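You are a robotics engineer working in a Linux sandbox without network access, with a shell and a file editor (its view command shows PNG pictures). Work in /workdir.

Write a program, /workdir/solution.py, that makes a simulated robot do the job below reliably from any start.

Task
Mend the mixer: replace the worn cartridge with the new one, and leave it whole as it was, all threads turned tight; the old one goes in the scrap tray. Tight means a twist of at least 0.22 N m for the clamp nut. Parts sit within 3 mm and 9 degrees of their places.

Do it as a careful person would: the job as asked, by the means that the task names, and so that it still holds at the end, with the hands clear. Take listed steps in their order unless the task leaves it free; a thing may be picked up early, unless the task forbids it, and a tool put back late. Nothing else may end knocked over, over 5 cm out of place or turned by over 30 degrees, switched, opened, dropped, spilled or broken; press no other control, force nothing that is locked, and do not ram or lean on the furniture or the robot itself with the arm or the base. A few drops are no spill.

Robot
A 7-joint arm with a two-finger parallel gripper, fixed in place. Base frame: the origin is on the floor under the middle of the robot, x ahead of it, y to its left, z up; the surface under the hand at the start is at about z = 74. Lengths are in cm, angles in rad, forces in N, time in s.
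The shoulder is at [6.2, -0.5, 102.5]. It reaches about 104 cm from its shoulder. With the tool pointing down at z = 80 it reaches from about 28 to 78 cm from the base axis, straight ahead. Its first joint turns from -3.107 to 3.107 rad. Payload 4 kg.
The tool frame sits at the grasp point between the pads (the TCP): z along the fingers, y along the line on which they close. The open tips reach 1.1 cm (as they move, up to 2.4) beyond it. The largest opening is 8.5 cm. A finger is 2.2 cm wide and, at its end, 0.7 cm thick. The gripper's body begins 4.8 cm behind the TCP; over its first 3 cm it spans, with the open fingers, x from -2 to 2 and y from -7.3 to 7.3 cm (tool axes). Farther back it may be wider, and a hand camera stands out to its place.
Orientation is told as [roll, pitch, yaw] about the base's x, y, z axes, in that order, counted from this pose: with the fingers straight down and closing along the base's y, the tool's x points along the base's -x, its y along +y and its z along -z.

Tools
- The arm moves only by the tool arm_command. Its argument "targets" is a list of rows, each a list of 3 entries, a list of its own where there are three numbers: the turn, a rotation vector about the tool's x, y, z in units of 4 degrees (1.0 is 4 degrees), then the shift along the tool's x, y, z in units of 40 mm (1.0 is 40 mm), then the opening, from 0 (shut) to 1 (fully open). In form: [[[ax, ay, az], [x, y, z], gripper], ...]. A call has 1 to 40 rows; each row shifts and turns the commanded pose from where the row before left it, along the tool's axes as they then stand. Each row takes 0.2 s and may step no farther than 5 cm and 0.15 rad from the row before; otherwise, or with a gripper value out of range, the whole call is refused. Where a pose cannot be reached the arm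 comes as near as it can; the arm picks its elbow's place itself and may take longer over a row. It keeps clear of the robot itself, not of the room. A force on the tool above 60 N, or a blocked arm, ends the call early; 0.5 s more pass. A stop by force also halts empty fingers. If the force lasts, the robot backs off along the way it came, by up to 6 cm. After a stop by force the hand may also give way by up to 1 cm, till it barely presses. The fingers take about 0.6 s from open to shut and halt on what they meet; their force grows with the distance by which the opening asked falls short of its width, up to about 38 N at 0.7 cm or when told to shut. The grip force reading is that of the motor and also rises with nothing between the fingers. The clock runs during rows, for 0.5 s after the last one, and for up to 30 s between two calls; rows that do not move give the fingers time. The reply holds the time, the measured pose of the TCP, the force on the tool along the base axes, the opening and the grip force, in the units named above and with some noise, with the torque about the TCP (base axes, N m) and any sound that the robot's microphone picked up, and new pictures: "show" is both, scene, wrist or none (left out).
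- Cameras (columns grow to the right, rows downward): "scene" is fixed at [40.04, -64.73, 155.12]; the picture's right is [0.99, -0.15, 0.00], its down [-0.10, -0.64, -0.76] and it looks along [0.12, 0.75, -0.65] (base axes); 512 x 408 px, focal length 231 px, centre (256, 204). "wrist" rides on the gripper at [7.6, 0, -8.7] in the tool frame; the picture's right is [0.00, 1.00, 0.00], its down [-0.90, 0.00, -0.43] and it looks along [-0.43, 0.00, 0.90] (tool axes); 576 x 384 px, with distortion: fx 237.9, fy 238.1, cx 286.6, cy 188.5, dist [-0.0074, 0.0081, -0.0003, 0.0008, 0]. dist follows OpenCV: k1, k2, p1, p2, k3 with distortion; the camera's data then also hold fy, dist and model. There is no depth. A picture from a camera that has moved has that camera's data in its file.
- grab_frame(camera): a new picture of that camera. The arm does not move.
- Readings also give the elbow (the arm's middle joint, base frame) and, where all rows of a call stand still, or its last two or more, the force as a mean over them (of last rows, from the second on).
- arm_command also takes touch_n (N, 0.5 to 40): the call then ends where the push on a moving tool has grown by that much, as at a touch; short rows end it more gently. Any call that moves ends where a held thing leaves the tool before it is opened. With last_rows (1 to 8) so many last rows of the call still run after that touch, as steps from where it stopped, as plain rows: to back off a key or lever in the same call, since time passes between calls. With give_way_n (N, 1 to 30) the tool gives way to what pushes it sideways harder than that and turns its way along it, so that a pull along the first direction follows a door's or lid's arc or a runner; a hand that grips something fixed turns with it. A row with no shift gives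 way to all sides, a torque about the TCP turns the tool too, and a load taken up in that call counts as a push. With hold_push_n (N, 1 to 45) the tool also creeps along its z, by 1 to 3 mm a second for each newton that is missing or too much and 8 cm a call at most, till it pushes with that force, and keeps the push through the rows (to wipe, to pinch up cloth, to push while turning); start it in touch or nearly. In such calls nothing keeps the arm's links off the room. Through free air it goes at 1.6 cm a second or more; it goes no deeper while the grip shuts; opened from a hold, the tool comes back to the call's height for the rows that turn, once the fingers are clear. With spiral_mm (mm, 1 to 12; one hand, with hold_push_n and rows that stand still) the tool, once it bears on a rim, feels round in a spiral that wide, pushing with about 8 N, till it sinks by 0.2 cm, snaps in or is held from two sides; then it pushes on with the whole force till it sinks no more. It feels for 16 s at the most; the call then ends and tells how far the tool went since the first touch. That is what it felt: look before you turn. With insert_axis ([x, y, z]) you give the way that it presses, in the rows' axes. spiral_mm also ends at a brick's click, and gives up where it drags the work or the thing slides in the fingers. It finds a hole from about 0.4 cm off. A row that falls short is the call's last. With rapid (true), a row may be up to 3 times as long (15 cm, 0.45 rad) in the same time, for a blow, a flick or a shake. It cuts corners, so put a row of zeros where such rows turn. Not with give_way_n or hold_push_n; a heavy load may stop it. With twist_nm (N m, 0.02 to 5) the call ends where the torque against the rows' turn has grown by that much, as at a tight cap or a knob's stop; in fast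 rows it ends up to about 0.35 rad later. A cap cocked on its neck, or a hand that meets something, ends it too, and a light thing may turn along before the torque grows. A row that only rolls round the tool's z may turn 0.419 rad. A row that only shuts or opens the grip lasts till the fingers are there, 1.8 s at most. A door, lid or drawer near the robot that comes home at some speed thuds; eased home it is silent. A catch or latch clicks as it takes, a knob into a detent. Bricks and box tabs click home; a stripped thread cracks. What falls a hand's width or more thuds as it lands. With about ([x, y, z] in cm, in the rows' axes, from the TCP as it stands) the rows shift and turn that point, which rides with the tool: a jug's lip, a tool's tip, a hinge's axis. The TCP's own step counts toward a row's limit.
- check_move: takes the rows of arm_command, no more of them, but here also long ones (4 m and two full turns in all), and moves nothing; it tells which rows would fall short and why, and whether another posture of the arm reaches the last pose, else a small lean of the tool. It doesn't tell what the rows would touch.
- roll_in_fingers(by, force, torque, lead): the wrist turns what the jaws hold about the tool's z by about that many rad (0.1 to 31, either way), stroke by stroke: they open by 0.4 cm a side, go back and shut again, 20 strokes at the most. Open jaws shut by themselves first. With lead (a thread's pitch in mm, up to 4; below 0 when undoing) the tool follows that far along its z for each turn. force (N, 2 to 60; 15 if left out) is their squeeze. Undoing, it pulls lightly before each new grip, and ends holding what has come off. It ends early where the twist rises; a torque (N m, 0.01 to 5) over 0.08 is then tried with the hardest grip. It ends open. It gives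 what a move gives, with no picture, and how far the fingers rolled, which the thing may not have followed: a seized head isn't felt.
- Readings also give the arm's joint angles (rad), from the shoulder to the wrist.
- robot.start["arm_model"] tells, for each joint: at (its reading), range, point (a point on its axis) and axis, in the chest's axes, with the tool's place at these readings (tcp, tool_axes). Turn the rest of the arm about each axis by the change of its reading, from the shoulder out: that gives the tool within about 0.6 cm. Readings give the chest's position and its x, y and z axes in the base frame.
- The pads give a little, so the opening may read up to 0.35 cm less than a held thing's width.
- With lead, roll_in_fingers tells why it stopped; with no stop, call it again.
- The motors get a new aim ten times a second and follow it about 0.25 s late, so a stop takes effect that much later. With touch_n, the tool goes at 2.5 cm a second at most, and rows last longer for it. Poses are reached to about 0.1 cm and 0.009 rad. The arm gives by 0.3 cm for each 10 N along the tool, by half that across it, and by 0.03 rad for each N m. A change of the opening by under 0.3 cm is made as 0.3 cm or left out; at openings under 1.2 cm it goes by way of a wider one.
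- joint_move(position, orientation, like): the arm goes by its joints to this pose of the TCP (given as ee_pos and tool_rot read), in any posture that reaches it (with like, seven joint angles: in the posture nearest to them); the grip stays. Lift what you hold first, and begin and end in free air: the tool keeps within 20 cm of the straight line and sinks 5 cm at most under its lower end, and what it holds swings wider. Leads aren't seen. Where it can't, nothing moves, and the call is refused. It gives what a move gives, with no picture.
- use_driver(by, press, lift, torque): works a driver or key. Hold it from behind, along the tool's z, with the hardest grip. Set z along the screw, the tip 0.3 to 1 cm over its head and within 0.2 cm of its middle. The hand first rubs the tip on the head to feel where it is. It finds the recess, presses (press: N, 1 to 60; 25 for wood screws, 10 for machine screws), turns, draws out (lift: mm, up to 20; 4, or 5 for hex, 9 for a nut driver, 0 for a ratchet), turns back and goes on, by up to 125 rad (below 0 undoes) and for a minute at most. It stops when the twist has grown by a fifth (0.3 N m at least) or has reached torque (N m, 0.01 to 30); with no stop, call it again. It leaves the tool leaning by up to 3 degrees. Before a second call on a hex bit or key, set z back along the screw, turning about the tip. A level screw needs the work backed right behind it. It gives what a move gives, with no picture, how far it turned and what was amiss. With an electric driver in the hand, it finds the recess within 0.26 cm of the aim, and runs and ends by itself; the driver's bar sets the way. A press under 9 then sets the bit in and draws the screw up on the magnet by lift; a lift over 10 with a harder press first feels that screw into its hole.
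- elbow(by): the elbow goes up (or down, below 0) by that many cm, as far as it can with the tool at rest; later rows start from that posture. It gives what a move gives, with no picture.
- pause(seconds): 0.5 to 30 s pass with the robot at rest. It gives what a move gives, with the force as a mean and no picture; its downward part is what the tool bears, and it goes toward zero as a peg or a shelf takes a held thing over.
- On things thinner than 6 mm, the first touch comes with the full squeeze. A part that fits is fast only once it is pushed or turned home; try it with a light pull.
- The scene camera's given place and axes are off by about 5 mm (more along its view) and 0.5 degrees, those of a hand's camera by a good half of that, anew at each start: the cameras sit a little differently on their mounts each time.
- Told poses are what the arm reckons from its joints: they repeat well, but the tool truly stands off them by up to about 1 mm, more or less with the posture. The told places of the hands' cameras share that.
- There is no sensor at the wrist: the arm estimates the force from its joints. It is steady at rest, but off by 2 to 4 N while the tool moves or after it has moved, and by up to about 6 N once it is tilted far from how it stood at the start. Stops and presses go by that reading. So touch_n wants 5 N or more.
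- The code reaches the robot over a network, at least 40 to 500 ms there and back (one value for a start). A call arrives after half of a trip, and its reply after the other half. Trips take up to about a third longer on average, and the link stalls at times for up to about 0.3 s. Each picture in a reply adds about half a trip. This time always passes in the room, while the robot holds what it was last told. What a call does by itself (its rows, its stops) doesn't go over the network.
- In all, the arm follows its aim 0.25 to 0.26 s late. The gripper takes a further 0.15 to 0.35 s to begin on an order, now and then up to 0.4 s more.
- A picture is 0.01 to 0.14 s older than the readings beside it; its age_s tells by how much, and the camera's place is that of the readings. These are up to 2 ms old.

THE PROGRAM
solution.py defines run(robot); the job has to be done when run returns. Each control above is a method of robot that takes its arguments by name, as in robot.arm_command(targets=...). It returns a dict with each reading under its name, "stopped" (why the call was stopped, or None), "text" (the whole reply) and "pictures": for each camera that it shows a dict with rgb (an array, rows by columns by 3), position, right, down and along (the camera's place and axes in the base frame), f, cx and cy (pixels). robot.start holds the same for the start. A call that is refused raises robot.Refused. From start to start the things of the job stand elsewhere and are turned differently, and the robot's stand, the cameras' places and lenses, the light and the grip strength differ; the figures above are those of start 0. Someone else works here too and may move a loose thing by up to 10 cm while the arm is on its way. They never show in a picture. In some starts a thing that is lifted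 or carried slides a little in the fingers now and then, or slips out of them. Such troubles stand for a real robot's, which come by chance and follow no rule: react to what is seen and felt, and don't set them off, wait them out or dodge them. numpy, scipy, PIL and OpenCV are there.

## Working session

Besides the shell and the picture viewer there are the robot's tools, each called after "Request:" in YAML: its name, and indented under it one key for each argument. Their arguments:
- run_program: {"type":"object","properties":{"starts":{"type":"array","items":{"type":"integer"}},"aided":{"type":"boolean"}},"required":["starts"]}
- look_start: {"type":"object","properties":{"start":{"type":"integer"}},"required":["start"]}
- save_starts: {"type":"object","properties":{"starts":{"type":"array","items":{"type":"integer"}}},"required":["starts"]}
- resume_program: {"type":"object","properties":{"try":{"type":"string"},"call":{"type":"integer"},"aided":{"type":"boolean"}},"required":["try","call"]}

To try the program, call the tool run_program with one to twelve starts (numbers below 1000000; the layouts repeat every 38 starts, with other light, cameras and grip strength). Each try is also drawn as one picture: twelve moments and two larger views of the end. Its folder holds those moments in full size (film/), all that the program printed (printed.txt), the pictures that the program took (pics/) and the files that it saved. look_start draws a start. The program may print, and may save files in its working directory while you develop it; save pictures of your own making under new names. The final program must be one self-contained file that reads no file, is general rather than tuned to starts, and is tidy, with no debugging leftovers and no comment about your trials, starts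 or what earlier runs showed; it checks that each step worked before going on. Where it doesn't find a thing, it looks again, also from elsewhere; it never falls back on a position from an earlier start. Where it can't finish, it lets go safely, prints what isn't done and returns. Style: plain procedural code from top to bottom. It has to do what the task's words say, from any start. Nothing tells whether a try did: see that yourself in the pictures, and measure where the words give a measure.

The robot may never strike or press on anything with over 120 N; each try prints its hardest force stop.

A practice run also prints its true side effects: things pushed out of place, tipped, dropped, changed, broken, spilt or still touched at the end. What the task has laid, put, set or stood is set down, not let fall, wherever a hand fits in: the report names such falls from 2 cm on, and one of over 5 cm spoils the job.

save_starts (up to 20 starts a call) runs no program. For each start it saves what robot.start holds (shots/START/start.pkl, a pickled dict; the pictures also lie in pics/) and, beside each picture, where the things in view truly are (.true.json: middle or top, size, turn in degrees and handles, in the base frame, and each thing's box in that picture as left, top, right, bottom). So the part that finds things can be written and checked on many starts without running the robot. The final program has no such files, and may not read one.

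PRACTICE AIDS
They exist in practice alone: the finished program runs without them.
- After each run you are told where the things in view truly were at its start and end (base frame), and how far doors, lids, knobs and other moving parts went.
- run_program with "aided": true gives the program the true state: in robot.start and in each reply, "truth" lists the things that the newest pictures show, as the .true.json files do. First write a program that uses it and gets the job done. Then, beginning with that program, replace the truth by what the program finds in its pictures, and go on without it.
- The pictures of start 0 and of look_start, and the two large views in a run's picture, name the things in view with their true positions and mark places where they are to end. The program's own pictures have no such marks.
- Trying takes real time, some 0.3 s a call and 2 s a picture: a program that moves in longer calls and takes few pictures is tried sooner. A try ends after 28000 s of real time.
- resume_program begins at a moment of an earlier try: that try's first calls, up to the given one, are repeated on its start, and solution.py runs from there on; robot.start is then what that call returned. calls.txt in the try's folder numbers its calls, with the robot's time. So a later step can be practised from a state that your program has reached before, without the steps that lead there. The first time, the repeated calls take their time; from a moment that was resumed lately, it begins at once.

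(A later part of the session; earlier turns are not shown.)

```bash
cd /workdir && echo == 26; grep "turn_nut\|grasp<take_off\|felt top\|MIXER" runs/021_start26/log.txt | cut -c1-300; echo == 28; grep "turn_nut\|grasp<take_off\|felt top\|DROP" runs/021_start28/log.txt | cut -c1-300; echo; grep -h "turn_nut<take_off" runs/019*/log.txt runs/020*/log.txt runs/021*/log.txt | sed 's/.*\] \([a-z].*\)$/\1/' | cut -c1-200 | sort | uniq -c | sort -rn | head -50
```

```text
== 26
MIXER share 0.78 [72.52  8.99] err (array([ 0.02, -0.01]), np.float64(-0.0)) mount [ 0.01 -0.02  0.06] [ 0.04  0.07 -0.2 ]
      . grasp<take_off t 60.5 p [72.58, 9.02, 89.68] [0.002, -0.002, 3.138] F [-0.1, 1.3, -1.7] w 4.0 j [ 0.1  1.  -0.1  0.7  0.1  1.5 -0.2]  
      . grasp<take_off t 106.2 p [72.49, 8.98, 85.97] [-0.002, -0.005, -3.142] F [2.4, -1.2, -0.3] w 5.48 j [ 0.1  1.1 -0.2  0.7  0.1  1.4 -0.2]  
MIXER share 0.88 [72.51  9.  ] err (array([ 0.06, -0.  ]), np.float64(-0.1)) mount [-0.03  0.04  0.28] [-0.03  0.06 -0.26]
      . grasp<take_off t 173.4 p [72.5, 8.99, 87.86] [0.0, 0.002, 3.14] F [0.7, -1.6, -2.5] w 3.4 j [ 0.1  1.  -0.1  0.7  0.1  1.4 -0.2]  
      . grasp<take_off t 214.5 p [72.48, 9.0, 86.08] [-0.003, -0.004, 3.136] F [-1.0, -1.6, -2.0] w 4.81 j [ 0.1  1.1 -0.1  0.7  0.1  1.4 -0.2]  
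      . turn_nut<take_off t 276.6 p [72.44, 9.04, 86.44] [-0.009, 0.004, -0.005] F [0.6, 0.1, -0.3] w 7.07 j [-0.   1.1 -0.5  0.7  0.5  1.4  2.8]  ['fingers rolled: -12.566', 'strokes: 5']
      . turn_nut<take_off t 361.7 p [72.48, 8.98, 86.81] [0.0, -0.007, -2.822] F [0.9, 0.6, -1.3] w 7.07 j [ 0.1  1.  -0.   0.7  0.   1.4  0.2] it turns too hard, or the strokes slip, at about 1.05 N m ['fingers rolled: -9.721', 'strokes: 7']
   felt top clamp nut 0 0.65
      . grasp<take_off t 415.4 p [72.55, 9.0, 86.72] [-0.003, 0.0, 3.138] F [0.7, 0.2, -0.2] w 4.81 j [ 0.1  1.  -0.1  0.7  0.1  1.4 -0.2]  
      . turn_nut<take_off t 463.6 p [72.53, 9.02, 86.79] [0.004, -0.006, -2.711] F [1.3, 1.1, -0.3] w 7.07 j [ 0.1  1.1 -0.1  0.7  0.1  1.4  0.2] it turns too hard, or the strokes slip, at about 1.06 N m ['fingers rolled: -3.368', 'strokes: 6']
   felt top clamp nut 0 0.67
      . grasp<take_off t 516.8 p [72.51, 9.0, 86.78] [0.002, 0.003, 3.141] F [1.0, -1.6, 1.7] w 4.81 j [ 0.1  1.  -0.2  0.7  0.2  1.4 -0.2]  
      . turn_nut<take_off t 565.5 p [72.52, 9.01, 86.96] [0.004, 0.005, -2.464] F [-0.4, -0.2, -0.8] w 7.07 j [ 0.1  1.  -0.2  0.7  0.2  1.4  0.5] it turns too hard, or the strokes slip, at about 1.05 N m ['fingers rolled: -3.368', 'strokes: 6']
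   felt top clamp nut 0 0.66
      . grasp<take_off t 620.4 p [72.56, 9.0, 86.78] [0.002, 0.004, 3.14] F [1.7, 2.2, 0.3] w 4.81 j [ 0.   1.1 -0.3  0.7  0.2  1.4 -0.2]  
      . turn_nut<take_off t 670.3 p [72.51, 9.02, 86.9] [0.005, 0.009, -2.454] F [-0.6, 1.6, -2.6] w 7.07 j [ 0.   1.  -0.3  0.7  0.2  1.4  0.5] it turns too hard, or the strokes slip, at about 1.04 N m ['fingers rolled: -3.613', 'strokes: 6']
   felt top clamp nut 0 0.67
      . grasp<take_off t 723.1 p [72.47, 8.98, 86.78] [-0.005, 0.001, 3.137] F [0.9, 1.0, 1.5] w 4.81 j [ 0.   1.1 -0.4  0.7  0.3  1.4 -0.3]  
      . turn_nut<take_off t 773.0 p [72.53, 9.02, 86.9] [0.0, -0.002, -2.465] F [1.5, -0.6, -1.8] w 7.18 j [ 0.   1.1 -0.3  0.7  0.3  1.4  0.4] it turns too hard, or the strokes slip, at about 1.05 N m ['fingers rolled: -3.613', 'strokes: 6']
   felt top clamp nut 0 0.66
== 28
      . grasp<take_off t 58.7 p [67.52, 4.06, 89.65] [0.003, -0.001, 3.14] F [0.2, 2.0, 0.6] w 4.0 j [ 0.1  0.9 -0.   1.   0.   1.3 -0.1]  
DROP lever [-6.1 15.  14.2] w 5.19
      . grasp<take_off t 94.8 p [67.55, 4.01, 86.0] [0.0, 0.004, 3.138] F [0.3, -1.6, 0.7] w 5.47 j [ 0.1  0.9 -0.   1.1  0.   1.2 -0.1]  
      . grasp<take_off t 163.2 p [67.64, 4.04, 87.89] [0.002, 0.0, -3.142] F [-1.7, 0.2, -0.6] w 3.4 j [ 0.1  0.9 -0.   1.   0.   1.2 -0.1]  
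      . grasp<take_off t 203.8 p [67.43, 4.02, 86.09] [0.004, 0.005, -3.14] F [-2.4, -3.0, 1.5] w 4.8 j [ 0.   0.9 -0.1  1.1  0.   1.2 -0.1]  
      . turn_nut<take_off t 282.3 p [67.51, 4.05, 86.68] [-0.01, 0.004, 0.176] F [1.7, -2.8, 0.8] w 7.13 j [-0.2  1.  -0.7  1.   0.6  1.3  2.9]  ['fingers rolled: -15.882', 'strokes: 6']
      . turn_nut<take_off t 318.6 p [67.51, 4.0, 87.4] [0.004, 0.003, 0.002] F [-0.9, 0.8, -2.5] w 4.8 j [-0.2  1.  -0.7  1.   0.6  1.3  2.8] it has come off its thread and is still held ['fingers rolled: -6.109', 'strokes: 3']
      . grasp<take_off t 366.9 p [67.59, 4.05, 88.83] [-0.004, 0.002, 3.14] F [-0.9, 0.3, -1.3] w 0.99 j [ 0.1  0.9  0.   1.  -0.   1.2 -0.1]  
   felt top new cartridge 30 0.02
DROP clamp nut [-0.   0.  15.2] w 6.01
   felt top clamp nut 0 0.66
      . grasp<take_off t 523.1 p [67.55, 4.03, 86.77] [-0.002, 0.0, -3.138] F [-0.2, -1.6, 0.8] w 4.8 j [ 0.   0.9 -0.1  1.1  0.1  1.2 -0.1]  
      . turn_nut<take_off t 571.5 p [67.48, 4.02, 86.92] [0.002, 0.002, -2.489] F [-0.7, -1.9, 0.0] w 7.08 j [-0.   0.9 -0.2  1.1  0.2  1.2  0.5] it turns too hard, or the strokes slip, at about 0.91 N m ['fingers rolled: -3.334', 'strokes: 6']
   felt top clamp nut 0 0.68
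      . grasp<take_off t 621.1 p [67.54, 4.04, 86.76] [-0.002, 0.0, -3.14] F [-0.7, -0.3, 0.3] w 4.8 j [-0.   0.9 -0.2  1.1  0.2  1.2 -0.2]  
      . turn_nut<take_off t 669.5 p [67.55, 4.03, 86.98] [0.002, 0.002, -2.492] F [-1.8, -0.2, 0.7] w 7.15 j [-0.1  0.9 -0.3  1.1  0.2  1.2  0.4] it turns too hard, or the strokes slip, at about 0.96 N m ['fingers rolled: -3.334', 'strokes: 6']
   felt top clamp nut 0 0.66
      . grasp<take_off t 717.0 p [67.5, 4.01, 86.79] [0.002, 0.0, -3.14] F [0.3, -1.3, 2.9] w 4.8 j [-0.1  0.9 -0.3  1.1  0.3  1.2 -0.2]  
      . turn_nut<take_off t 766.4 p [67.5, 4.06, 86.97] [0.003, 0.0, -2.32] F [-1.0, -1.5, -0.1] w 7.15 j [-0.1  0.9 -0.4  1.1  0.3  1.2  0.6] it turns too hard, or the strokes slip, at about 0.94 N m ['fingers rolled: -3.368', 'strokes: 6']
   felt top clamp nut 0 0.68
      . grasp<take_off t 815.8 p [67.47, 4.02, 86.79] [-0.003, -0.003, -3.14] F [-0.3, -0.8, 1.0] w 4.8 j [-0.1  0.9 -0.4  1.1  0.3  1.2 -0.2]  
      . turn_nut<take_off t 865.1 p [67.49, 4.06, 86.93] [0.003, -0.005, -2.325] F [0.3, -1.9, -0.2] w 7.08 j [-0.1  0.9 -0.4  1.1  0.3  1.2  0.6] it turns too hard, or the strokes slip, at about 0.92 N m ['fingers rolled: -3.368', 'strokes: 6']
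   felt top clamp nut 0 0.67

     16 it has come off its thread and is still held ['fingers rolled: -6.283', 'strokes: 3']
      9 it has come off its thread and is still held ['fingers rolled: -9.425', 'strokes: 4']
      4 w 7.08 j [-0.3  0.9 -0.8  1.3  0.6  1.2  2.8]  ['fingers rolled: -12.741', 'strokes: 5']
      4 it has come off its thread and is still held ['fingers rolled: -9.25', 'strokes: 4']
      2 w 7.08 j [-0.1  1.  -0.7  1.   0.6  1.3  2.8]  ['fingers rolled: -12.741', 'strokes: 5']
      2 it has come off its thread and is still held ['fingers rolled: -6.109', 'strokes: 3']
      1 w 7.13 j [-0.2  1.  -0.7  1.   0.6  1.3  2.9]  ['fingers rolled: -15.882', 'strokes: 6']
      1 w 7.12 j [-0.2  1.1 -0.6  0.8  0.5  1.4  2.8]  ['fingers rolled: -12.392', 'strokes: 5']
      1 w 7.11 j [-1.6  0.9 -0.6  1.2  0.5  1.2  3. ]  ['fingers rolled: -12.915', 'strokes: 5']
      1 w 7.1 j [-0.3  1.  -0.7  1.1  0.6  1.3  2.8]  ['fingers rolled: -15.708', 'strokes: 6']
      1 w 7.1 j [-0.2  1.  -0.7  1.1  0.6  1.3  2.9]  ['fingers rolled: -12.741', 'strokes: 5']
      1 w 7.1 j [-0.1  0.9 -0.8  1.2  0.7  1.2  2.8]  ['fingers rolled: -12.915', 'strokes: 5']
      1 w 7.1 j [-0.   1.  -0.8  1.2  0.6  1.2  2.8]  ['fingers rolled: -12.915', 'strokes: 5']
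      1 w 7.09 j [-0.1  0.9 -0.8  1.2  0.7  1.2  2.8]  ['fingers rolled: -12.915', 'strokes: 5']
      1 w 7.08 j [-0.4  0.9 -0.8  1.3  0.7  1.2  2.9]  ['fingers rolled: -12.741', 'strokes: 5']
      1 w 7.08 j [-0.2  1.1 -0.6  0.8  0.5  1.4  2.8]  ['fingers rolled: -12.392', 'strokes: 5']
      1 w 7.08 j [-0.2  1.  -0.7  1.1  0.6  1.3  2.8]  ['fingers rolled: -12.566', 'strokes: 5']
      1 w 7.08 j [-0.1  1.1 -0.6  0.7  0.5  1.4  2.9]  ['fingers rolled: -12.566', 'strokes: 5']
      1 w 7.08 j [-0.1  0.9 -0.8  1.2  0.7  1.2  2.8]  ['fingers rolled: -12.915', 'strokes: 5']
      1 w 7.08 j [ 0.2  1.1 -0.5  0.6  0.4  1.5  2.7]  ['fingers rolled: -12.566', 'strokes: 5']
      1 w 7.07 j [-0.3  1.  -0.6  1.1  0.5  1.2  2.8]  ['fingers rolled: -12.566', 'strokes: 5']
      1 w 7.07 j [-0.3  0.9 -0.9  1.3  0.7  1.2  2.9]  ['fingers rolled: -12.915', 'strokes: 5']
      1 w 7.07 j [-0.3  0.9 -0.8  1.3  0.7  1.2  2.8]  ['fingers rolled: -12.741', 'strokes: 5']
      1 w 7.07 j [-0.3  0.9 -0.8  1.3  0.6  1.2  2.8]  ['fingers rolled: -12.741', 'strokes: 5']
      1 w 7.07 j [-0.2  1.  -0.7  1.1  0.6  1.3  2.9]  ['fingers rolled: -12.741', 'strokes: 5']
      1 w 7.07 j [-0.2  1.  -0.7  1.1  0.6  1.3  2.8]  ['fingers rolled: -12.566', 'strokes: 5']
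      1 w 7.07 j [-0.2  1.  -0.7  1.   0.6  1.3  2.8]  ['fingers rolled: -15.708', 'strokes: 6']
      1 w 7.07 j [-0.2  0.9 -0.8  1.3  0.7  1.2  2.9]  ['fingers rolled: -12.915', 'strokes: 5']
      1 w 7.07 j [-0.1  1.1 -0.6  0.8  0.5  1.4  2.8]  ['fingers rolled: -12.566', 'strokes: 5']
      1 w 7.07 j [-0.   1.1 -0.6  0.7  0.5  1.4  2.8]  ['fingers rolled: -12.566', 'strokes: 5']
      1 w 7.07 j [-0.   1.1 -0.5  0.7  0.5  1.4  2.8]  ['fingers rolled: -12.566', 'strokes: 5']
      1 w 7.07 j [ 0.2  1.2 -0.4  0.5  0.4  1.5  2.7]  ['fingers rolled: -12.566', 'strokes: 5']
      1 w 7.07 j [ 0.1  1.  -0.6  0.9  0.6  1.3  2.7]  ['fingers rolled: -15.882', 'strokes: 6']
      1 it turns too hard, or the strokes slip, at about 1.06 N m ['fingers rolled: -3.368', 'strokes: 6']
      1 it turns too hard, or the strokes slip, at about 1.05 N m ['fingers rolled: -9.721', 'strokes: 7']
      1 it turns too hard, or the strokes slip, at about 1.05 N m ['fingers rolled: -3.613', 'strokes: 6']
      1 it turns too hard, or the strokes slip, at about 1.05 N m ['fingers rolled: -3.368', 'strokes: 6']
      1 it turns too hard, or the strokes slip, at about 1.04 N m ['fingers rolled: -3.613', 'strokes: 6']
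      1 it turns too hard, or the strokes slip, at about 0.96 N m ['fingers rolled: -3.334', 'strokes: 6']
      1 it turns too hard, or the strokes slip, at about 0.94 N m ['fingers rolled: -3.718', 'strokes: 6']
      1 it turns too hard, or the strokes slip, at about 0.94 N m ['fingers rolled: -3.368', 'strokes: 6']
      1 it turns too hard, or the strokes slip, at about 0.92 N m ['fingers rolled: -3.368', 'strokes: 6']
      1 it turns too hard, or the strokes slip, at about 0.91 N m ['fingers rolled: -3.334', 'strokes: 6']
      1 it has come off its thread and is still held ['fingers rolled: -3.508', 'strokes: 3']
      1 it has come off its thread and is still held ['fingers rolled: -3.159', 'strokes: 3']
      1 it has come off its thread and is still held ['fingers rolled: -3.142', 'strokes: 2']
```

```bash
cd /workdir && wc -l src/*.py && cat src/p1_model.py src/p3_arm.py
```

```text
  184 src/p1_model.py
  184 src/p2_vision.py
  158 src/p3_arm.py
  160 src/p4_plan.py
  160 src/p5_look.py
  233 src/p6_job.py
 1079 total
"""Mend the mixer: strip it, scrap the worn cartridge, fit the new one and build it up again.

Lengths are in cm and angles in rad. A pose is a 4 x 4 matrix in the base frame. A part's own frame has
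its origin in the middle of its foot, z up its axis and x toward the back of the mixer, away from the spout.
"""
from itertools import product
from operator import itemgetter
from types import SimpleNamespace

import cv2
import numpy as np
from numpy.linalg import inv, norm
from scipy.spatial.transform import Rotation

TABLE = 74.0                            # height of the table top
TRAVEL = 19.5                           # tool height over the table at which it and its load clear the mixer
SHOULDER = np.array([6.2, 0.0, 102.5])
UPPER_ARM, FOREARM, HAND = 42.1, 31.4, 31.0
DRAW_BACK = 4.0                         # how far the hand draws back from what it has put down
UP = np.array([0.0, 0.0, 1.0])
NUT_PITCH_MM, NUT_TORQUE = 2, 0.35
MAP_HALF, MAP_CELL = 60, 0.5            # the map of the table round the mixer
ON_TABLE = (1e-4, 1e-4, 0.1, 0.5, 0.5, 1e-3)    # how far the turn and place of a thing on the table may be off

GREEN, SLATE, PALE, RED, BRASS, BLUE, HOLE, OTHER, UNSEEN = range(9)
# log(red / green) and log(blue / green) of each colour, once the table's green is scaled to grey
HUES = [(GREEN, 0, 0), (SLATE, 0.07, 0.2), (PALE, 0.15, 0.04), (PALE, 0.28, -0.22),
        (RED, 0.7, 0.05), (BRASS, 0.36, -0.8), (BLUE, -0.15, 0.5)]

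state = SimpleNamespace()               # the robot, its last reading and what is known of the scene


# ---------------------------------------------------------------- geometry

def rigid(turn=(0, 0, 0), shift=(0, 0, 0)):
    pose = np.eye(4)
    pose[:3, :3] = Rotation.from_rotvec(turn).as_matrix()
    pose[:3, 3] = shift
    return pose


def apply(pose, points):
    return np.asarray(points) @ pose[:3, :3].T + pose[:3, 3]


def shifted(pose, shift):
    pose = pose.copy()
    pose[:3, 3] += shift
    return pose


def unit(vector):
    return np.asarray(vector) / norm(vector)


def level(angle):
    return np.array([np.cos(angle), np.sin(angle), 0])


def heading(pose):
    return np.arctan2(pose[1, 0], pose[0, 0])


def bearing(place):
    return np.arctan2(place[1] - SHOULDER[1], place[0] - SHOULDER[0])


def reach_of(place):
    return norm((place - SHOULDER)[:2])


def lean_of(tool):
    return np.arccos(min(-tool[2, 2], 1))


def wrap(angle):
    return (angle + np.pi) % (2 * np.pi) - np.pi


def turns(count):
    return np.arange(count) * 2 * np.pi / count


def drum(*profile, y=0.0):
    """Corners of a round body, from pairs of radius and height."""
    a = turns(48)
    return np.vstack([np.column_stack([r * np.cos(a), y + r * np.sin(a), z + 0 * a]) for r, z in profile])


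def slab(*sections, y=0.0):
    """Corners of a body along x, from sections of x, half width, bottom and top."""
    return np.array([(x, y + side * half, z) for x, half, *heights in sections
                     for side in (-1, 1) for z in heights])


def raised(shape, height):
    return [(colour, corners + height * UP) for colour, corners in shape]


def corners_of(shape):
    return np.vstack([corners for _, corners in shape])


def resting(shape, up, place, headings):
    """Poses of a shape that lies at a place with its own direction `up` upward, one for each heading."""
    pose = rigid(Rotation.align_vectors([UP], [unit(up)])[0].as_rotvec())
    pose[2, 3] = -apply(pose, corners_of(shape))[:, 2].min()
    return [rigid(angle * UP, place) @ pose for angle in headings]


# ---------------------------------------------------------------- the things of the job
# A shape is a list of convex pieces, each with its colour.

def cartridge(colour):
    return [(colour, drum((1.75, 0), (1.75, 3.75))), (PALE, drum((1.15, 3.75), (1.15, 5.3))),
            (PALE, slab((0.48, 0.48, 5.3, 7.75), (-0.48, 0.48, 5.3, 7.75))),
            (PALE, slab((1.7, 0.34, 3.2, 3.75), (2.05, 0.34, 3.2, 3.75)))]


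LEVER = [(PALE, drum((1.95, 0), (1.95, 2.5), (1.7, 2.75))),
         (PALE, slab((-1.6, 1.35, 2.15, 2.65), (-7.1, 1.05, 2.95, 3.4), (-7.38, 0.75, 2.95, 3.4))),
         (HOLE, slab((0.52, 0.52, -0.01), (-0.52, 0.52, -0.01)))]
DOME = [(PALE, drum((2.74, 0), (2.74, 2.3), (2.6, 3.1), (1.8, 3.27))), (HOLE, drum((1.28, 3.28)))]
RING = [(RED, drum((1.7, 0), (1.7, 0.95))), (HOLE, drum((1.2, 0.96)))]
NUT = [(BRASS, drum((2.35, 0), (2.35, 1.65))), (HOLE, drum((1.2, 1.66)))]
TRAY_FLOOR, PLATE_TOP = 0.4, 0.8
TRAY = [(RED, slab((5.3, 6.3, 0, TRAY_FLOOR), (-5.3, 6.3, 0, TRAY_FLOOR)))]
TRAY += [(RED, slab((5.4 * side, 6.4, 0, 3), (5.1 * side, 6.4, 0, 3))) for side in (-1, 1)]
TRAY += [(RED, slab((5.4, 0.15, 0, 3), (-5.4, 0.15, 0, 3), y=y)) for y in (-6.25, 6.25)]
PLATE = [(SLATE, slab((5, 5.04, 0, PLATE_TOP), (-6.04, 5.04, 0, PLATE_TOP)))]
PLATE += [(SLATE, slab((1.14, 1.12, 0, 0.37), (-1.14, 1.12, 0, 0.37), y=y)) for y in (-6.1, 6.1)]
PLATE += [(PALE, drum((0.46, 0.6), y=y)) for y in (-6.24, 6.24)]
BODY = [(OTHER, drum((3.2, 0.8), (2.8, 9.5), (2.2, 10.7))), (OTHER, slab((-2, 2.2, 5, 9), (-13, 1.9, 6, 9.5)))]
MIXER = PLATE + BODY + [(OTHER, corners) for _, corners in raised(DOME[:1], 9.5) + raised(LEVER[:2], 12.85)]
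OPENED_MIXER = PLATE + BODY + [(BRASS, drum((2.32, 11.3))), (RED, drum((1.7, 11.3), (1.7, 12.3))),
                               (PALE, drum((1.2, 12.31))), raised(cartridge(PALE), 7.0)[2]]


def rest(up, across, centre, depth, width, then=None, spins=1):
    """A way in which a part lies, and how it is gripped then; all in the part's frame.

    The fingers close along `across` on `centre`, which is `depth` beyond the TCP and `width` wide. The grip
    fits `spins` ways round the part's axis. `then` is turned upward next, on the way to standing upright.
    """
    return SimpleNamespace(up=unit(up), across=unit(across), centre=np.array(centre, float), depth=depth,
                           width=width, then=then, spins=spins)


def round_rests(height, depth, width):
    middle = (0, 0, height)
    return [rest(UP, (0, 1, 0), middle, depth, width, spins=12),
            rest((1, 0, 0), (0, 1, 0), middle, depth, width, then=(0.4, 0, 0.92)),
            rest(-UP, (0, 1, 0), middle, depth, width, then=(1, 0, 0), spins=12)]


CARTRIDGE_RESTS = [rest(UP, (0, 1, 0), (0, 0, 6.55), 1.3, 1.0, spins=4),
                   rest((1, 0, 0), (0, 1, 0), (0, 0, 1.9), 1.4, 3.5, then=UP)]
LEVER_RESTS = [rest(UP, (0, 1, 0), (0, 0, 1.4), 1.4, 4.0),
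               rest((0.45, 0, 0.89), (0, 1, 0), (0, 0, 1.7), 1.4, 4.0, then=UP),
               rest((-0.08, 0, -1), (1, 0, 0), (0, 0, 0.8), 1.85, 4.0, then=(0, 1, 0))]
LEVER_RESTS += [rest((0.13, side, 0), (0.14, 0, 1), (-4.2, 0, 2.8), 1.3, 0.6, then=(-0.12, 0.45 * side, 0.89))
                for side in (-1, 1)]


def part(shape, rests, seat=0.0, entry=0.0, top=0.0, straddle=0.0, push=8):
    """A loose thing. The first of its rests is the upright one.

    In the mixer its foot is at the height `seat`, and it starts to bear `entry` above that. It is pressed home
    with `push` N on its `top`, by the fingertips held `straddle` apart.
    """
    return SimpleNamespace(shape=shape, rests=rests, seat=seat, entry=entry, top=top, straddle=straddle, push=push)


PARTS = {
    'lever': part(LEVER, LEVER_RESTS, seat=12.85, top=2.75),
    'trim dome': part(DOME, round_rests(1.5, 1.1, 5.5), seat=9.5, entry=0.1, top=3.27, straddle=2.8, push=40),
    'limit ring': part(RING, round_rests(0.55, 2.0, 3.4)[:2], seat=11.3, top=0.95, straddle=2.7),
    'clamp nut': part(NUT, round_rests(0.85, 1.65, 4.75), seat=9.6, entry=0.6, top=1.65, straddle=3.0),
    'worn cartridge': part(cartridge(PALE), CARTRIDGE_RESTS, seat=7.0, top=7.75),
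    'new cartridge': part(cartridge(BLUE), CARTRIDGE_RESTS, seat=7.0, entry=2.7, top=7.75, push=30),
    'scrap tray': part(TRAY, [rest(UP, (0, 1, 0), (0, 0, 0), 0, 0)]),
}


# ---------------------------------------------------------------- the arm

class Setback(Exception):
    """A step has not worked, and may be tried again."""


def hand_at(position, yaw, pitch=0.0, roll=0.0):
    tool = rigid(shift=position)
    tool[:3, :3] = Rotation.from_euler('xyz', [roll, pitch, yaw]).as_matrix() * [-1, 1, -1]
    return tool


def coordinates(tool, twist=0.0):
    """Position, yaw, pitch and roll of a tool pose, the yaw unwound to suit that twist of the last joint."""
    roll, pitch, yaw = Rotation.from_matrix(tool[:3, :3] * [-1, 1, -1]).as_euler('xyz')
    middle = bearing(tool[:3, 3]) + np.pi + twist
    return np.array([*tool[:3, 3], middle + wrap(yaw - middle), pitch, roll])


def measured():
    return hand_at(state.reading['ee_pos'], *state.reading['tool_rot'][::-1])


def turn_of(pose):
    return Rotation.from_matrix(pose[:3, :3]).as_rotvec()


def note(reply, aim=None):
    """Keeps a reply, and the estimate of the commanded pose, from which the next rows will count."""
    state.reading, state.aim = reply, aim
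    if aim is None or reply['stopped'] or norm(reply['ee_pos'] - aim[:3, 3]) > 0.2:
        state.aim = measured()
    else:
        error = inv(aim) @ measured()
        state.aim = aim @ rigid(0.35 * turn_of(error), 0.35 * error[:3, 3])
    log_reply(reply)  #DEV
    return reply['stopped']


def command(steps, aim, **options):
    """Sends steps of the tool, and gives the reason if they were stopped. Notices a load that slips out."""
    rows = [[list(np.degrees(turn_of(step)) / 4), list(step[:3, 3] / 4), state.opening / 8.5] for step in steps]
    stopped = note(state.robot.arm_command(targets=rows, **options), aim)
    load = state.load
    if load and ('left the tool' in (stopped or '') or state.reading['width'] < load.width / 3):
        note(state.robot.pause(seconds=3))
        if state.reading['width'] < 0.2:
            state.load = None
        raise Setback(f'the {load.name} has slipped')
    return stopped


def move(tool, step=3.0, **guard):
    """Goes straight to a pose; with a guard, tells whether that has stopped the tool on the way."""
    for _ in range(6):
        start, end = coordinates(state.aim, state.reading['joint angles'][6]), coordinates(tool)
        if abs(wrap(end[3] - start[3])) < 0.05:
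            end[3] = start[3] + wrap(end[3] - start[3])
        count = int(max(norm((end - start)[:3]) / step, norm((end - start)[3:]) / 0.14)) + 1
        poses = [hand_at(point[:3], *point[3:]) for point in np.linspace(start, end, count + 1)[:41]]
        stopped = command([inv(a) @ b for a, b in zip(poses, poses[1:])], poses[-1], **guard)
        if stopped and 'left the tool' not in stopped:
            if guard:
                return True
            raise Setback(f'the arm was stopped: {stopped}')
        if not stopped and count <= 40 and norm((state.aim - tool)[:3, 3]) < 0.5:
            return False
    raise Setback('the arm does not get to its aim')


def stay(rows, **options):
    return command([np.eye(4)] * rows, state.aim, **options)


def aloft(tool):
    return shifted(tool, max(0, TABLE + TRAVEL - tool[2, 3]) * UP)


def drawn_back(tool, by=DRAW_BACK):
    return shifted(tool, -by * tool[:3, 2])


def strain(tool):
    """How awkward a pose of the tool is for the arm; infinite if it can't take it, draw back and rise from it."""
    wrists = np.array([tool, drawn_back(tool), aloft(tool)])[:, :3, 3] - HAND * tool[:3, 2] - SHOULDER
    span, out = norm(wrists, axis=1), norm(wrists[:, :2], axis=1)
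    if out.min() < 24 or span.max() > UPPER_ARM + FOREARM - 0.5:
        return np.inf
    slope = np.arcsin(wrists[:, 2] / span) - np.arccos((span ** 2 + FOREARM ** 2 - UPPER_ARM ** 2) / (2 * span * FOREARM))
    x, y, z = (np.column_stack([wrists[:, :2] * (np.cos(slope) / out)[:, None], np.sin(slope)]) @ tool[:3, :3]).T
    yaw = wrap(heading(tool) - bearing(tool[:3, 3]))
    twist, bend = max(abs(yaw), *abs(yaw + wrap(np.arctan2(y, x) - yaw))), np.arccos(z)
    return twist ** 2 / 4 + lean_of(tool) ** 2 if twist < 2.7 and bend.min() > 0.3 and bend.max() < 1.92 else np.inf


def within_reach(tool):
    """A pose, drawn toward the shoulder as far as the arm needs."""
    while strain(tool) == np.inf and reach_of(tool[:3, 3]) > 55:
        tool = shifted(tool, -0.5 * level(bearing(tool[:3, 3])))
    return tool


def travel(tool, opening=None):
    """Rises to travel height, and goes over a pose at that height. On the way the hand hangs straight down."""
    if state.aim[2, 3] < TABLE + TRAVEL - 0.3:
        move(aloft(state.aim), step=2)
    if opening is not None:
        state.opening = opening
    for end in (state.aim, tool):
        if lean_of(end) > 0.35:
            move(within_reach(hand_at(aloft(end)[:3, 3], coordinates(end)[3])))
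    move(aloft(tool))


def height_over(tool):
    return state.reading['ee_pos'][2] - tool[2, 3]


def lower(tool, beyond=0.0):
    """Feels its way down to a pose, or a little beyond it; gives how far above the pose it has stopped."""
    if height_over(tool) > 5:
        move(shifted(tool, 4 * UP), step=0.5, touch_n=10)
    move(shifted(tool, -beyond * UP), step=0.25, touch_n=6)
    return height_over(tool)


def fingertips(opening):
    """How far the fingertips reach beyond the TCP."""
    return np.interp(opening, [0, 4, 5.5, 8.5], [2.4, 2.3, 2.06, 1.1])


def clearing(width):
    """The opening with which the fingers pass over a thing."""
    return width + 2.4


def grasp(name, tool, pose, width, up):
    """Lowers the hand onto a part, shuts it and checks the width. `up` is the way the part is to be put down."""
    state.failed.append(tool)
    if lower(tool) > 0.5:
        raise Setback(f'the fingers meet something on the way down to the {name}')
    error = (inv(measured()) @ tool)[:3, 3] * [1, 0, 1]         # across the jaws, the part centres itself
    state.opening = 0
    stay(2)
    if not -0.3 < state.reading['width'] - width < 0.17:
        let_go(width)
        raise Setback(f'the fingers have missed the {name}')
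    state.load = SimpleNamespace(name=name, held=shifted(inv(tool) @ pose, error), width=width, up=up)
    state.failed.pop()
    state.poses.pop(name, None)
    state.handled.add(name)


def let_go(width):
    state.load, state.opening = None, clearing(width)
    stay(2)
```

```bash
cd /workdir && cat src/p6_job.py && cat dev/hooks.py dev/L dev/ed.py build.py
```

```text
# ---------------------------------------------------------------- handling the parts

def pick_up(name, sight, choice):
    """Grips a part on the table as planned, after one more look from close by."""
    shape, tool, pose = PARTS[name].shape, choice.tool, choice.pose
    log_plan(name, tool, pose, choice.goal)  #DEV
    travel(tool, clearing(sight.way.width))
    move(shifted(tool, 7 * UP), step=0.5, touch_n=10)
    view = snap()
    share, _ = fit([view], shape, pose, ON_TABLE)
    log('   hover share', round(share, 2))  #DEV
    if share < 0.45 * sight.merit:
        raise Setback(f'the {name} is no longer where it was')
    _, better = fit(sight.views + [view], shape, pose, ON_TABLE)
    grasp(name, better @ inv(pose) @ tool, better, sight.way.width, choice.goal[2, :3])
    log_load('picked')  #DEV


def put_down(goal):
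    """Sets the load down in a pose, if a last look shows that the place is still as it was."""
    load = state.load
    shape, tool = PARTS[load.name].shape, goal @ inv(load.held)
    footprint = np.zeros(state.bare.shape, np.uint8)
    fill(footprint, cells(apply(goal, corners_of(shape))), 1)
    near = distances(footprint == 0) * MAP_CELL < 2.5
    travel(tool)
    if tray_margin(goal[:3, 3]) > 0:
        before = state.poses['scrap tray']
        _, now = match(look('scrap tray'), TRAY, [before], 12)
        if norm((now - before)[:3, 3]) > 1.5:
            raise Setback('the scrap tray has been moved')
    elif np.sum(near & ~np.isin(map_colours(look('')), (GREEN, UNSEEN))) * MAP_CELL ** 2 > 4:
        state.bare[near] = False
        raise Setback(f'something lies where the {load.name} was to go')
    log_load('over goal')  #DEV
    high = lower(tool, beyond=0.8)
    log('   put down', load.name, round(high, 2))  #DEV
    if high > 1.5:
        state.bare[near] = False
        raise Setback(f'the {load.name} meets something on the way down')
    state.poses[load.name] = goal
    let_go(load.width)
    move(drawn_back(state.aim), step=0.5, touch_n=12)


def park(goals=None):
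    """Puts the load on one of these goals, or else wherever the table has room."""
    load = state.load
    for choice in (goals or [], on_table(load.name, load.up)):
        cost, goal = best_goal(choice, load.held, hand_points(load.width), height_map())
        if cost < np.inf:
            return put_down(goal)
    raise Setback(f'there is no room for the {load.name}')


def turn_nut(direction, **options):
    """Rolls the nut until the roll tells why it has stopped; gives that, and how far the fingers rolled."""
    rolled = 0
    for _ in range(4):
        stopped = note(state.robot.roll_in_fingers(by=30 * direction, force=30, lead=NUT_PITCH_MM * direction, **options))
        rolled += state.reading['fingers rolled']
        if stopped:
            break
    return stopped or '', rolled


def take_off(name):
    """Takes a part off the mixer and lifts it clear."""
    way, pose = PARTS[name].rests[0], shifted(seat_of(name), state.mounted.pop(name) * UP)
    tool = hand_at(apply(pose, way.centre) + way.depth * UP, heading(state.mixer) + np.pi)
    travel(tool, clearing(way.width))
    grasp(name, tool, pose, way.width, UP)
    if name == 'clamp nut':
        load, state.load = state.load, None
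        if 'still held' not in turn_nut(-1)[0]:
            let_go(way.width)
            raise Setback('the clamp nut has not come off its thread')
        state.load = load
    log_load('taken')  #DEV
    move(aloft(state.aim), step=0.25)


def feel_top(name, push=0):
    """Feels for a part on the mixer with the fingertips, and presses it if asked; notes how high it sits."""
    part = PARTS[name]
    tool = hand_at(seat_of(name)[:3, 3] + (part.top + fingertips(part.straddle)) * UP, heading(state.mixer) + np.pi)
    travel(tool, part.straddle)
    stay(4)
    if lower(tool, beyond=0.6) < 0.8 and push:
        stay(8, hold_push_n=push)
    high = height_over(tool)
    log('   felt top', name, push, round(high, 2))  #DEV
    if high > -0.25:
        state.mounted[name] = high if high > 0.25 else 0
    move(aloft(state.aim), step=1)


def mount(name):
    """Puts the part that is in the hand into its place in the mixer."""
    part, load = PARTS[name], state.load
    tool = seat_of(name) @ inv(load.held)
    travel(tool)
    log_load('over seat')  #DEV
    high = lower(tool, beyond=0.6)
    log('   entry', name, round(high, 2))  #DEV
    log_load('touch')  #DEV
    if high > part.entry + 0.3:
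        stay(10, hold_push_n=10, spiral_mm=4)
        log('   after spiral', round(height_over(tool), 2))  #DEV
    if height_over(tool) > part.entry + 0.3:
        raise Setback(f'the {name} does not go in')
    if name == 'new cartridge':
        stay(15, hold_push_n=35)
        log('   pushed', round(height_over(tool), 2))  #DEV
    if name == 'clamp nut':
        state.load = None
        stopped, rolled = turn_nut(1, torque=NUT_TORQUE)
        let_go(load.width)
        if 'torque asked for' not in stopped or rolled < 12:
            feel_top(name)
            raise Setback('the clamp nut has not run down tight')
    let_go(load.width)
    move(aloft(state.aim), step=1)
    feel_top(name, part.push)
    if state.mounted.get(name) != 0:
        raise Setback(f'the {name} does not sit in its place')


# ---------------------------------------------------------------- the job
# Each step gives True when it is done, and may be called again after it has done a part of its work.

def lay_out(name):
    """Has a part lying on the table or in the tray, off the mixer if it is there; gives how it lies."""
    if name in state.mounted:
        take_off(name)
        park(in_tray(name, UP) if name == 'worn cartridge' else None)
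    sight = find(name)
    if not sight:
        if name in state.handled:
            feel_top(name)
        raise Setback(f'the {name} is not in sight')
    return sight


def make_room(name, sight):
    """Takes a part to where the hand has room for it, or pushes it out if it can't be gripped where it is."""
    if choice := plan_shift(name, sight.way, sight.pose):
        pick_up(name, sight, choice)
        put_down(choice.goal)
    elif path := plan_push(name, sight.pose):
        log('PUSH', name, coordinates(path[0]), path[-1][:3, 3])  #DEV
        travel(path[0], 0)
        if lower(path[0]) < 0.5:
            move(path[-1], step=0.3, touch_n=10)
    else:
        raise Setback(f'the hand cannot get at the {name}')


def scrap(name):
    lay_out('scrap tray')
    sight = lay_out(name)
    if tray_margin(middle_of(name, sight.pose)) > 1.5:
        return True
    if choice := plan_onward(name, sight.way, sight.pose):
        pick_up(name, sight, choice)
        put_down(choice.goal)
    else:
        make_room(name, sight)
    return False


def install(name):
    sight = lay_out(name)
    choice = plan_onward(name, sight.way, sight.pose)
    if not choice:
        make_room(name, sight)
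        return False
    pick_up(name, sight, choice)
    if sight.way.then is not None:
        put_down(choice.goal)
        return False
    mount(name)
    return True


def measure_opened_mixer(_):
    travel(hand_at(state.mixer[:3, 3], heading(state.mixer) + np.pi), 8.5)
    share, _ = survey_mixer(OPENED_MIXER, [(0, 18, 7.6), (0, 17, 0), (1.6, 17, 0), (1.6, 18, 7.6), (2.4, 17, 0),
                                           (0, 19, 0), (-1.6, 17, 0), (-1.6, 18, 7.6), (-2.4, 17, 0)])
    return share > 0.3


def persist(step, name):
    """Calls a step until it is done; whatever is still in the hand after a setback is put down first."""
    for _ in range(10):
        try:
            if state.load:
                park()
            if step(name):
                return True
        except (Setback, state.robot.Refused) as setback:
            print(f'Setback: {setback}.')
            log('SETBACK', setback)  #DEV
    return False


def withdraw():
    """Sets down what is still held, on whatever is under it, and takes the hand up and away."""
    if state.load:
        lower(shifted(state.aim, (TABLE - state.aim[2, 3]) * UP))
        let_go(state.load.width)
    toward = bearing(state.aim[:3, 3])
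    travel(hand_at([*(SHOULDER + 42 * level(toward))[:2], TABLE + 32], toward + np.pi), 8.5)


def run(robot):
    state.robot, state.mount, state.opening, state.load, state.poses = robot, np.eye(4), 8.5, None, {}
    state.mounted = dict.fromkeys(['lever', 'trim dome', 'limit ring', 'clamp nut', 'worn cartridge'], 0)
    state.handled, state.failed = set(state.mounted), []
    note(robot.start)
    steps = [('find', find_mixer, 'mixer'), ('find', lay_out, 'scrap tray'), ('find', lay_out, 'new cartridge'),
             ('take off', lay_out, 'lever'), ('take off', lay_out, 'trim dome'),
             ('measure', measure_opened_mixer, 'mixer'),
             ('take off', lay_out, 'limit ring'), ('unscrew', lay_out, 'clamp nut'), ('scrap', scrap, 'worn cartridge'),
             ('fit', install, 'new cartridge'), ('tighten', install, 'clamp nut'), ('fit', install, 'limit ring'),
             ('fit', install, 'trim dome'), ('fit', install, 'lever')]
    while steps and persist(*steps[0][1:]):
        steps.pop(0)
    try:
        withdraw()
    except Setback as setback:
        print(f'The hand may not be clear: {setback}.')
    print('Not done: ' + ', '.join(f'{verb} the {name}' for verb, _, name in steps) + '.' if steps else 'The mixer is mended.')
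# ---- development hooks
import pickle
np.set_printoptions(precision=2,suppress=True,linewidth=200)
DEV=SimpleNamespace(n=0,true={},fresh={},save=True,loads=True)
TN={'lever':'mixer lever'}
def log(*a):
    with open('log.txt','a') as f: print(*a,file=f)
def _caller():
    import sys
    f=sys._getframe(2); names=[]
    while f and len(names)<3:
        if f.f_code.co_name not in('note','command','move','log_reply','snap','stay','<listcomp>','look'): names.append(f.f_code.co_name)
        f=f.f_back
    return '<'.join(names[:2])
def log_reply(r):
    extra=[l[:110] for l in r['text'].split('\n') if not l.startswith(('joints allow','stopped','mean f')) and l.split(':')[0] not in ('time_s','ee_pos','tool_rot','wrist_force','wrist_torque','width','grasp_force','joint angles','elbow','chest position','chest axes')]
    log('      .',_caller(),'t',r['time_s'],'p',r['ee_pos'],r['tool_rot'],'F',r['wrist_force'],'w',r['width'],'j',np.round(r['joint angles'],1),(r['stopped'] or '')[:70],extra or '')
    for t in r.get('truth') or []:
        if 'centre' in t or 'tray' in t['name']: DEV.true[t['name']]=t
def _grab(robot):
    if hasattr(DEV,'grab'): return
    DEV.grab=robot.grab_frame
def log_view(view,tag=None):
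    r=DEV.last
    d={k:v for k,v in r['pictures']['wrist'].items()}; d['truth']=r.get('truth')
    for k in ('ee_pos','tool_rot','width','time_s'): d[k]=state.reading[k]
    d['mount']=state.mount; d['mixer']=getattr(state,'mixer',None); d['poses']=dict(state.poses)
    d['load']=state.load and dict(vars(state.load))
    DEV.n+=1; tag=tag or _caller().replace('<','-')
    DEV.fresh={t['name']:t for t in r.get('truth') or [] if 'centre' in t or 'tray' in t['name']}; DEV.true.update(DEV.fresh)
    log('      . picture',DEV.n,tag)
    if DEV.save:
        d['png']=cv2.imencode('.png',d.pop('rgb')[...,::-1])[1]
        pickle.dump(d,open(f"{DEV.n:03d}_{tag}.pkl",'wb'))
def versus(name,pose):
    t=DEV.fresh.get(TN.get(name,name))
    if not t: return ''
    c=corners_of(PARTS[name].shape); mid=apply(pose,(c.min(0)+c.max(0))/2)
    return f"err {mid-(t.get('centre') or t['top'])} yaw err {np.degrees(wrap(heading(pose)-np.radians(t['yaw']+90))):.1f} true tilt {t.get('tilt')}"
def log_sight(name,s):
    log('SIGHT',name,'merit %.2f'%s.merit,'up',s.way.up,s.pose[:2,3],versus(name,s.pose))
def log_mixer(share):
    t=DEV.true.get('worn cartridge') or DEV.true.get('trim dome'); e=''
    if t:
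        a=np.radians(t['yaw']+90); e=state.mixer[:2,3]-(np.array(t['centre'])-('worn' in t['name'])*0.15*level(a))[:2],round(np.degrees(wrap(heading(state.mixer)-a)),1)
    log('MIXER share %.2f'%share,state.mixer[:2,3],'err',e,'mount',np.degrees(turn_of(state.mount)),state.mount[:3,3])
def log_load(tag):
    if not (DEV.loads and state.robot.start.get('truth') and state.load): return
    DEV.last=state.robot.grab_frame(camera='wrist'); log_view(None,'load_'+tag.replace(' ',''))
    log('LOAD',tag,state.load.name,versus(state.load.name,measured()@state.load.held))
def log_plan(name,tool,pose,goal):
    log('PLAN',name,coordinates(tool),'->',coordinates(goal@inv(pose)@tool))
def snap():
    DEV.last=state.robot.grab_frame(camera='wrist')
    view=prepared(DEV.last['pictures']['wrist']); log_view(view)
    return view
#!/bin/bash
grep -v "^      \.\|   way\|^LOAD\|hover share\|^plate\|^mixer\|^MIXER" runs/$1/log.txt | cut -c1-${2:-150}
def sub(f,a,b,n=1):
    s=open(f).read(); assert s.count(a)>=1,(f,a); open(f,'w').write(s.replace(a,b) if n==0 else s.replace(a,b,n))
p1,p2,p3,p4,p5,p6=['src/'+x for x in('p1_model.py','p2_vision.py','p3_arm.py','p4_plan.py','p5_look.py','p6_job.py')]
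import sys,glob
src=''.join(open(f).read() for f in sorted(glob.glob('src/p*.py')))
if sys.argv[1]=='final':
    src=''.join(l for l in src.splitlines(True) if not l.rstrip().endswith('#DEV'))
else:
    src+='\n\n'+open('dev/hooks.py').read()+''.join('\n'+open(f).read() for f in sys.argv[2:])
open('solution.py','w').write(src); compile(src,'solution.py','exec'); print(len(src.splitlines()),'lines')
```

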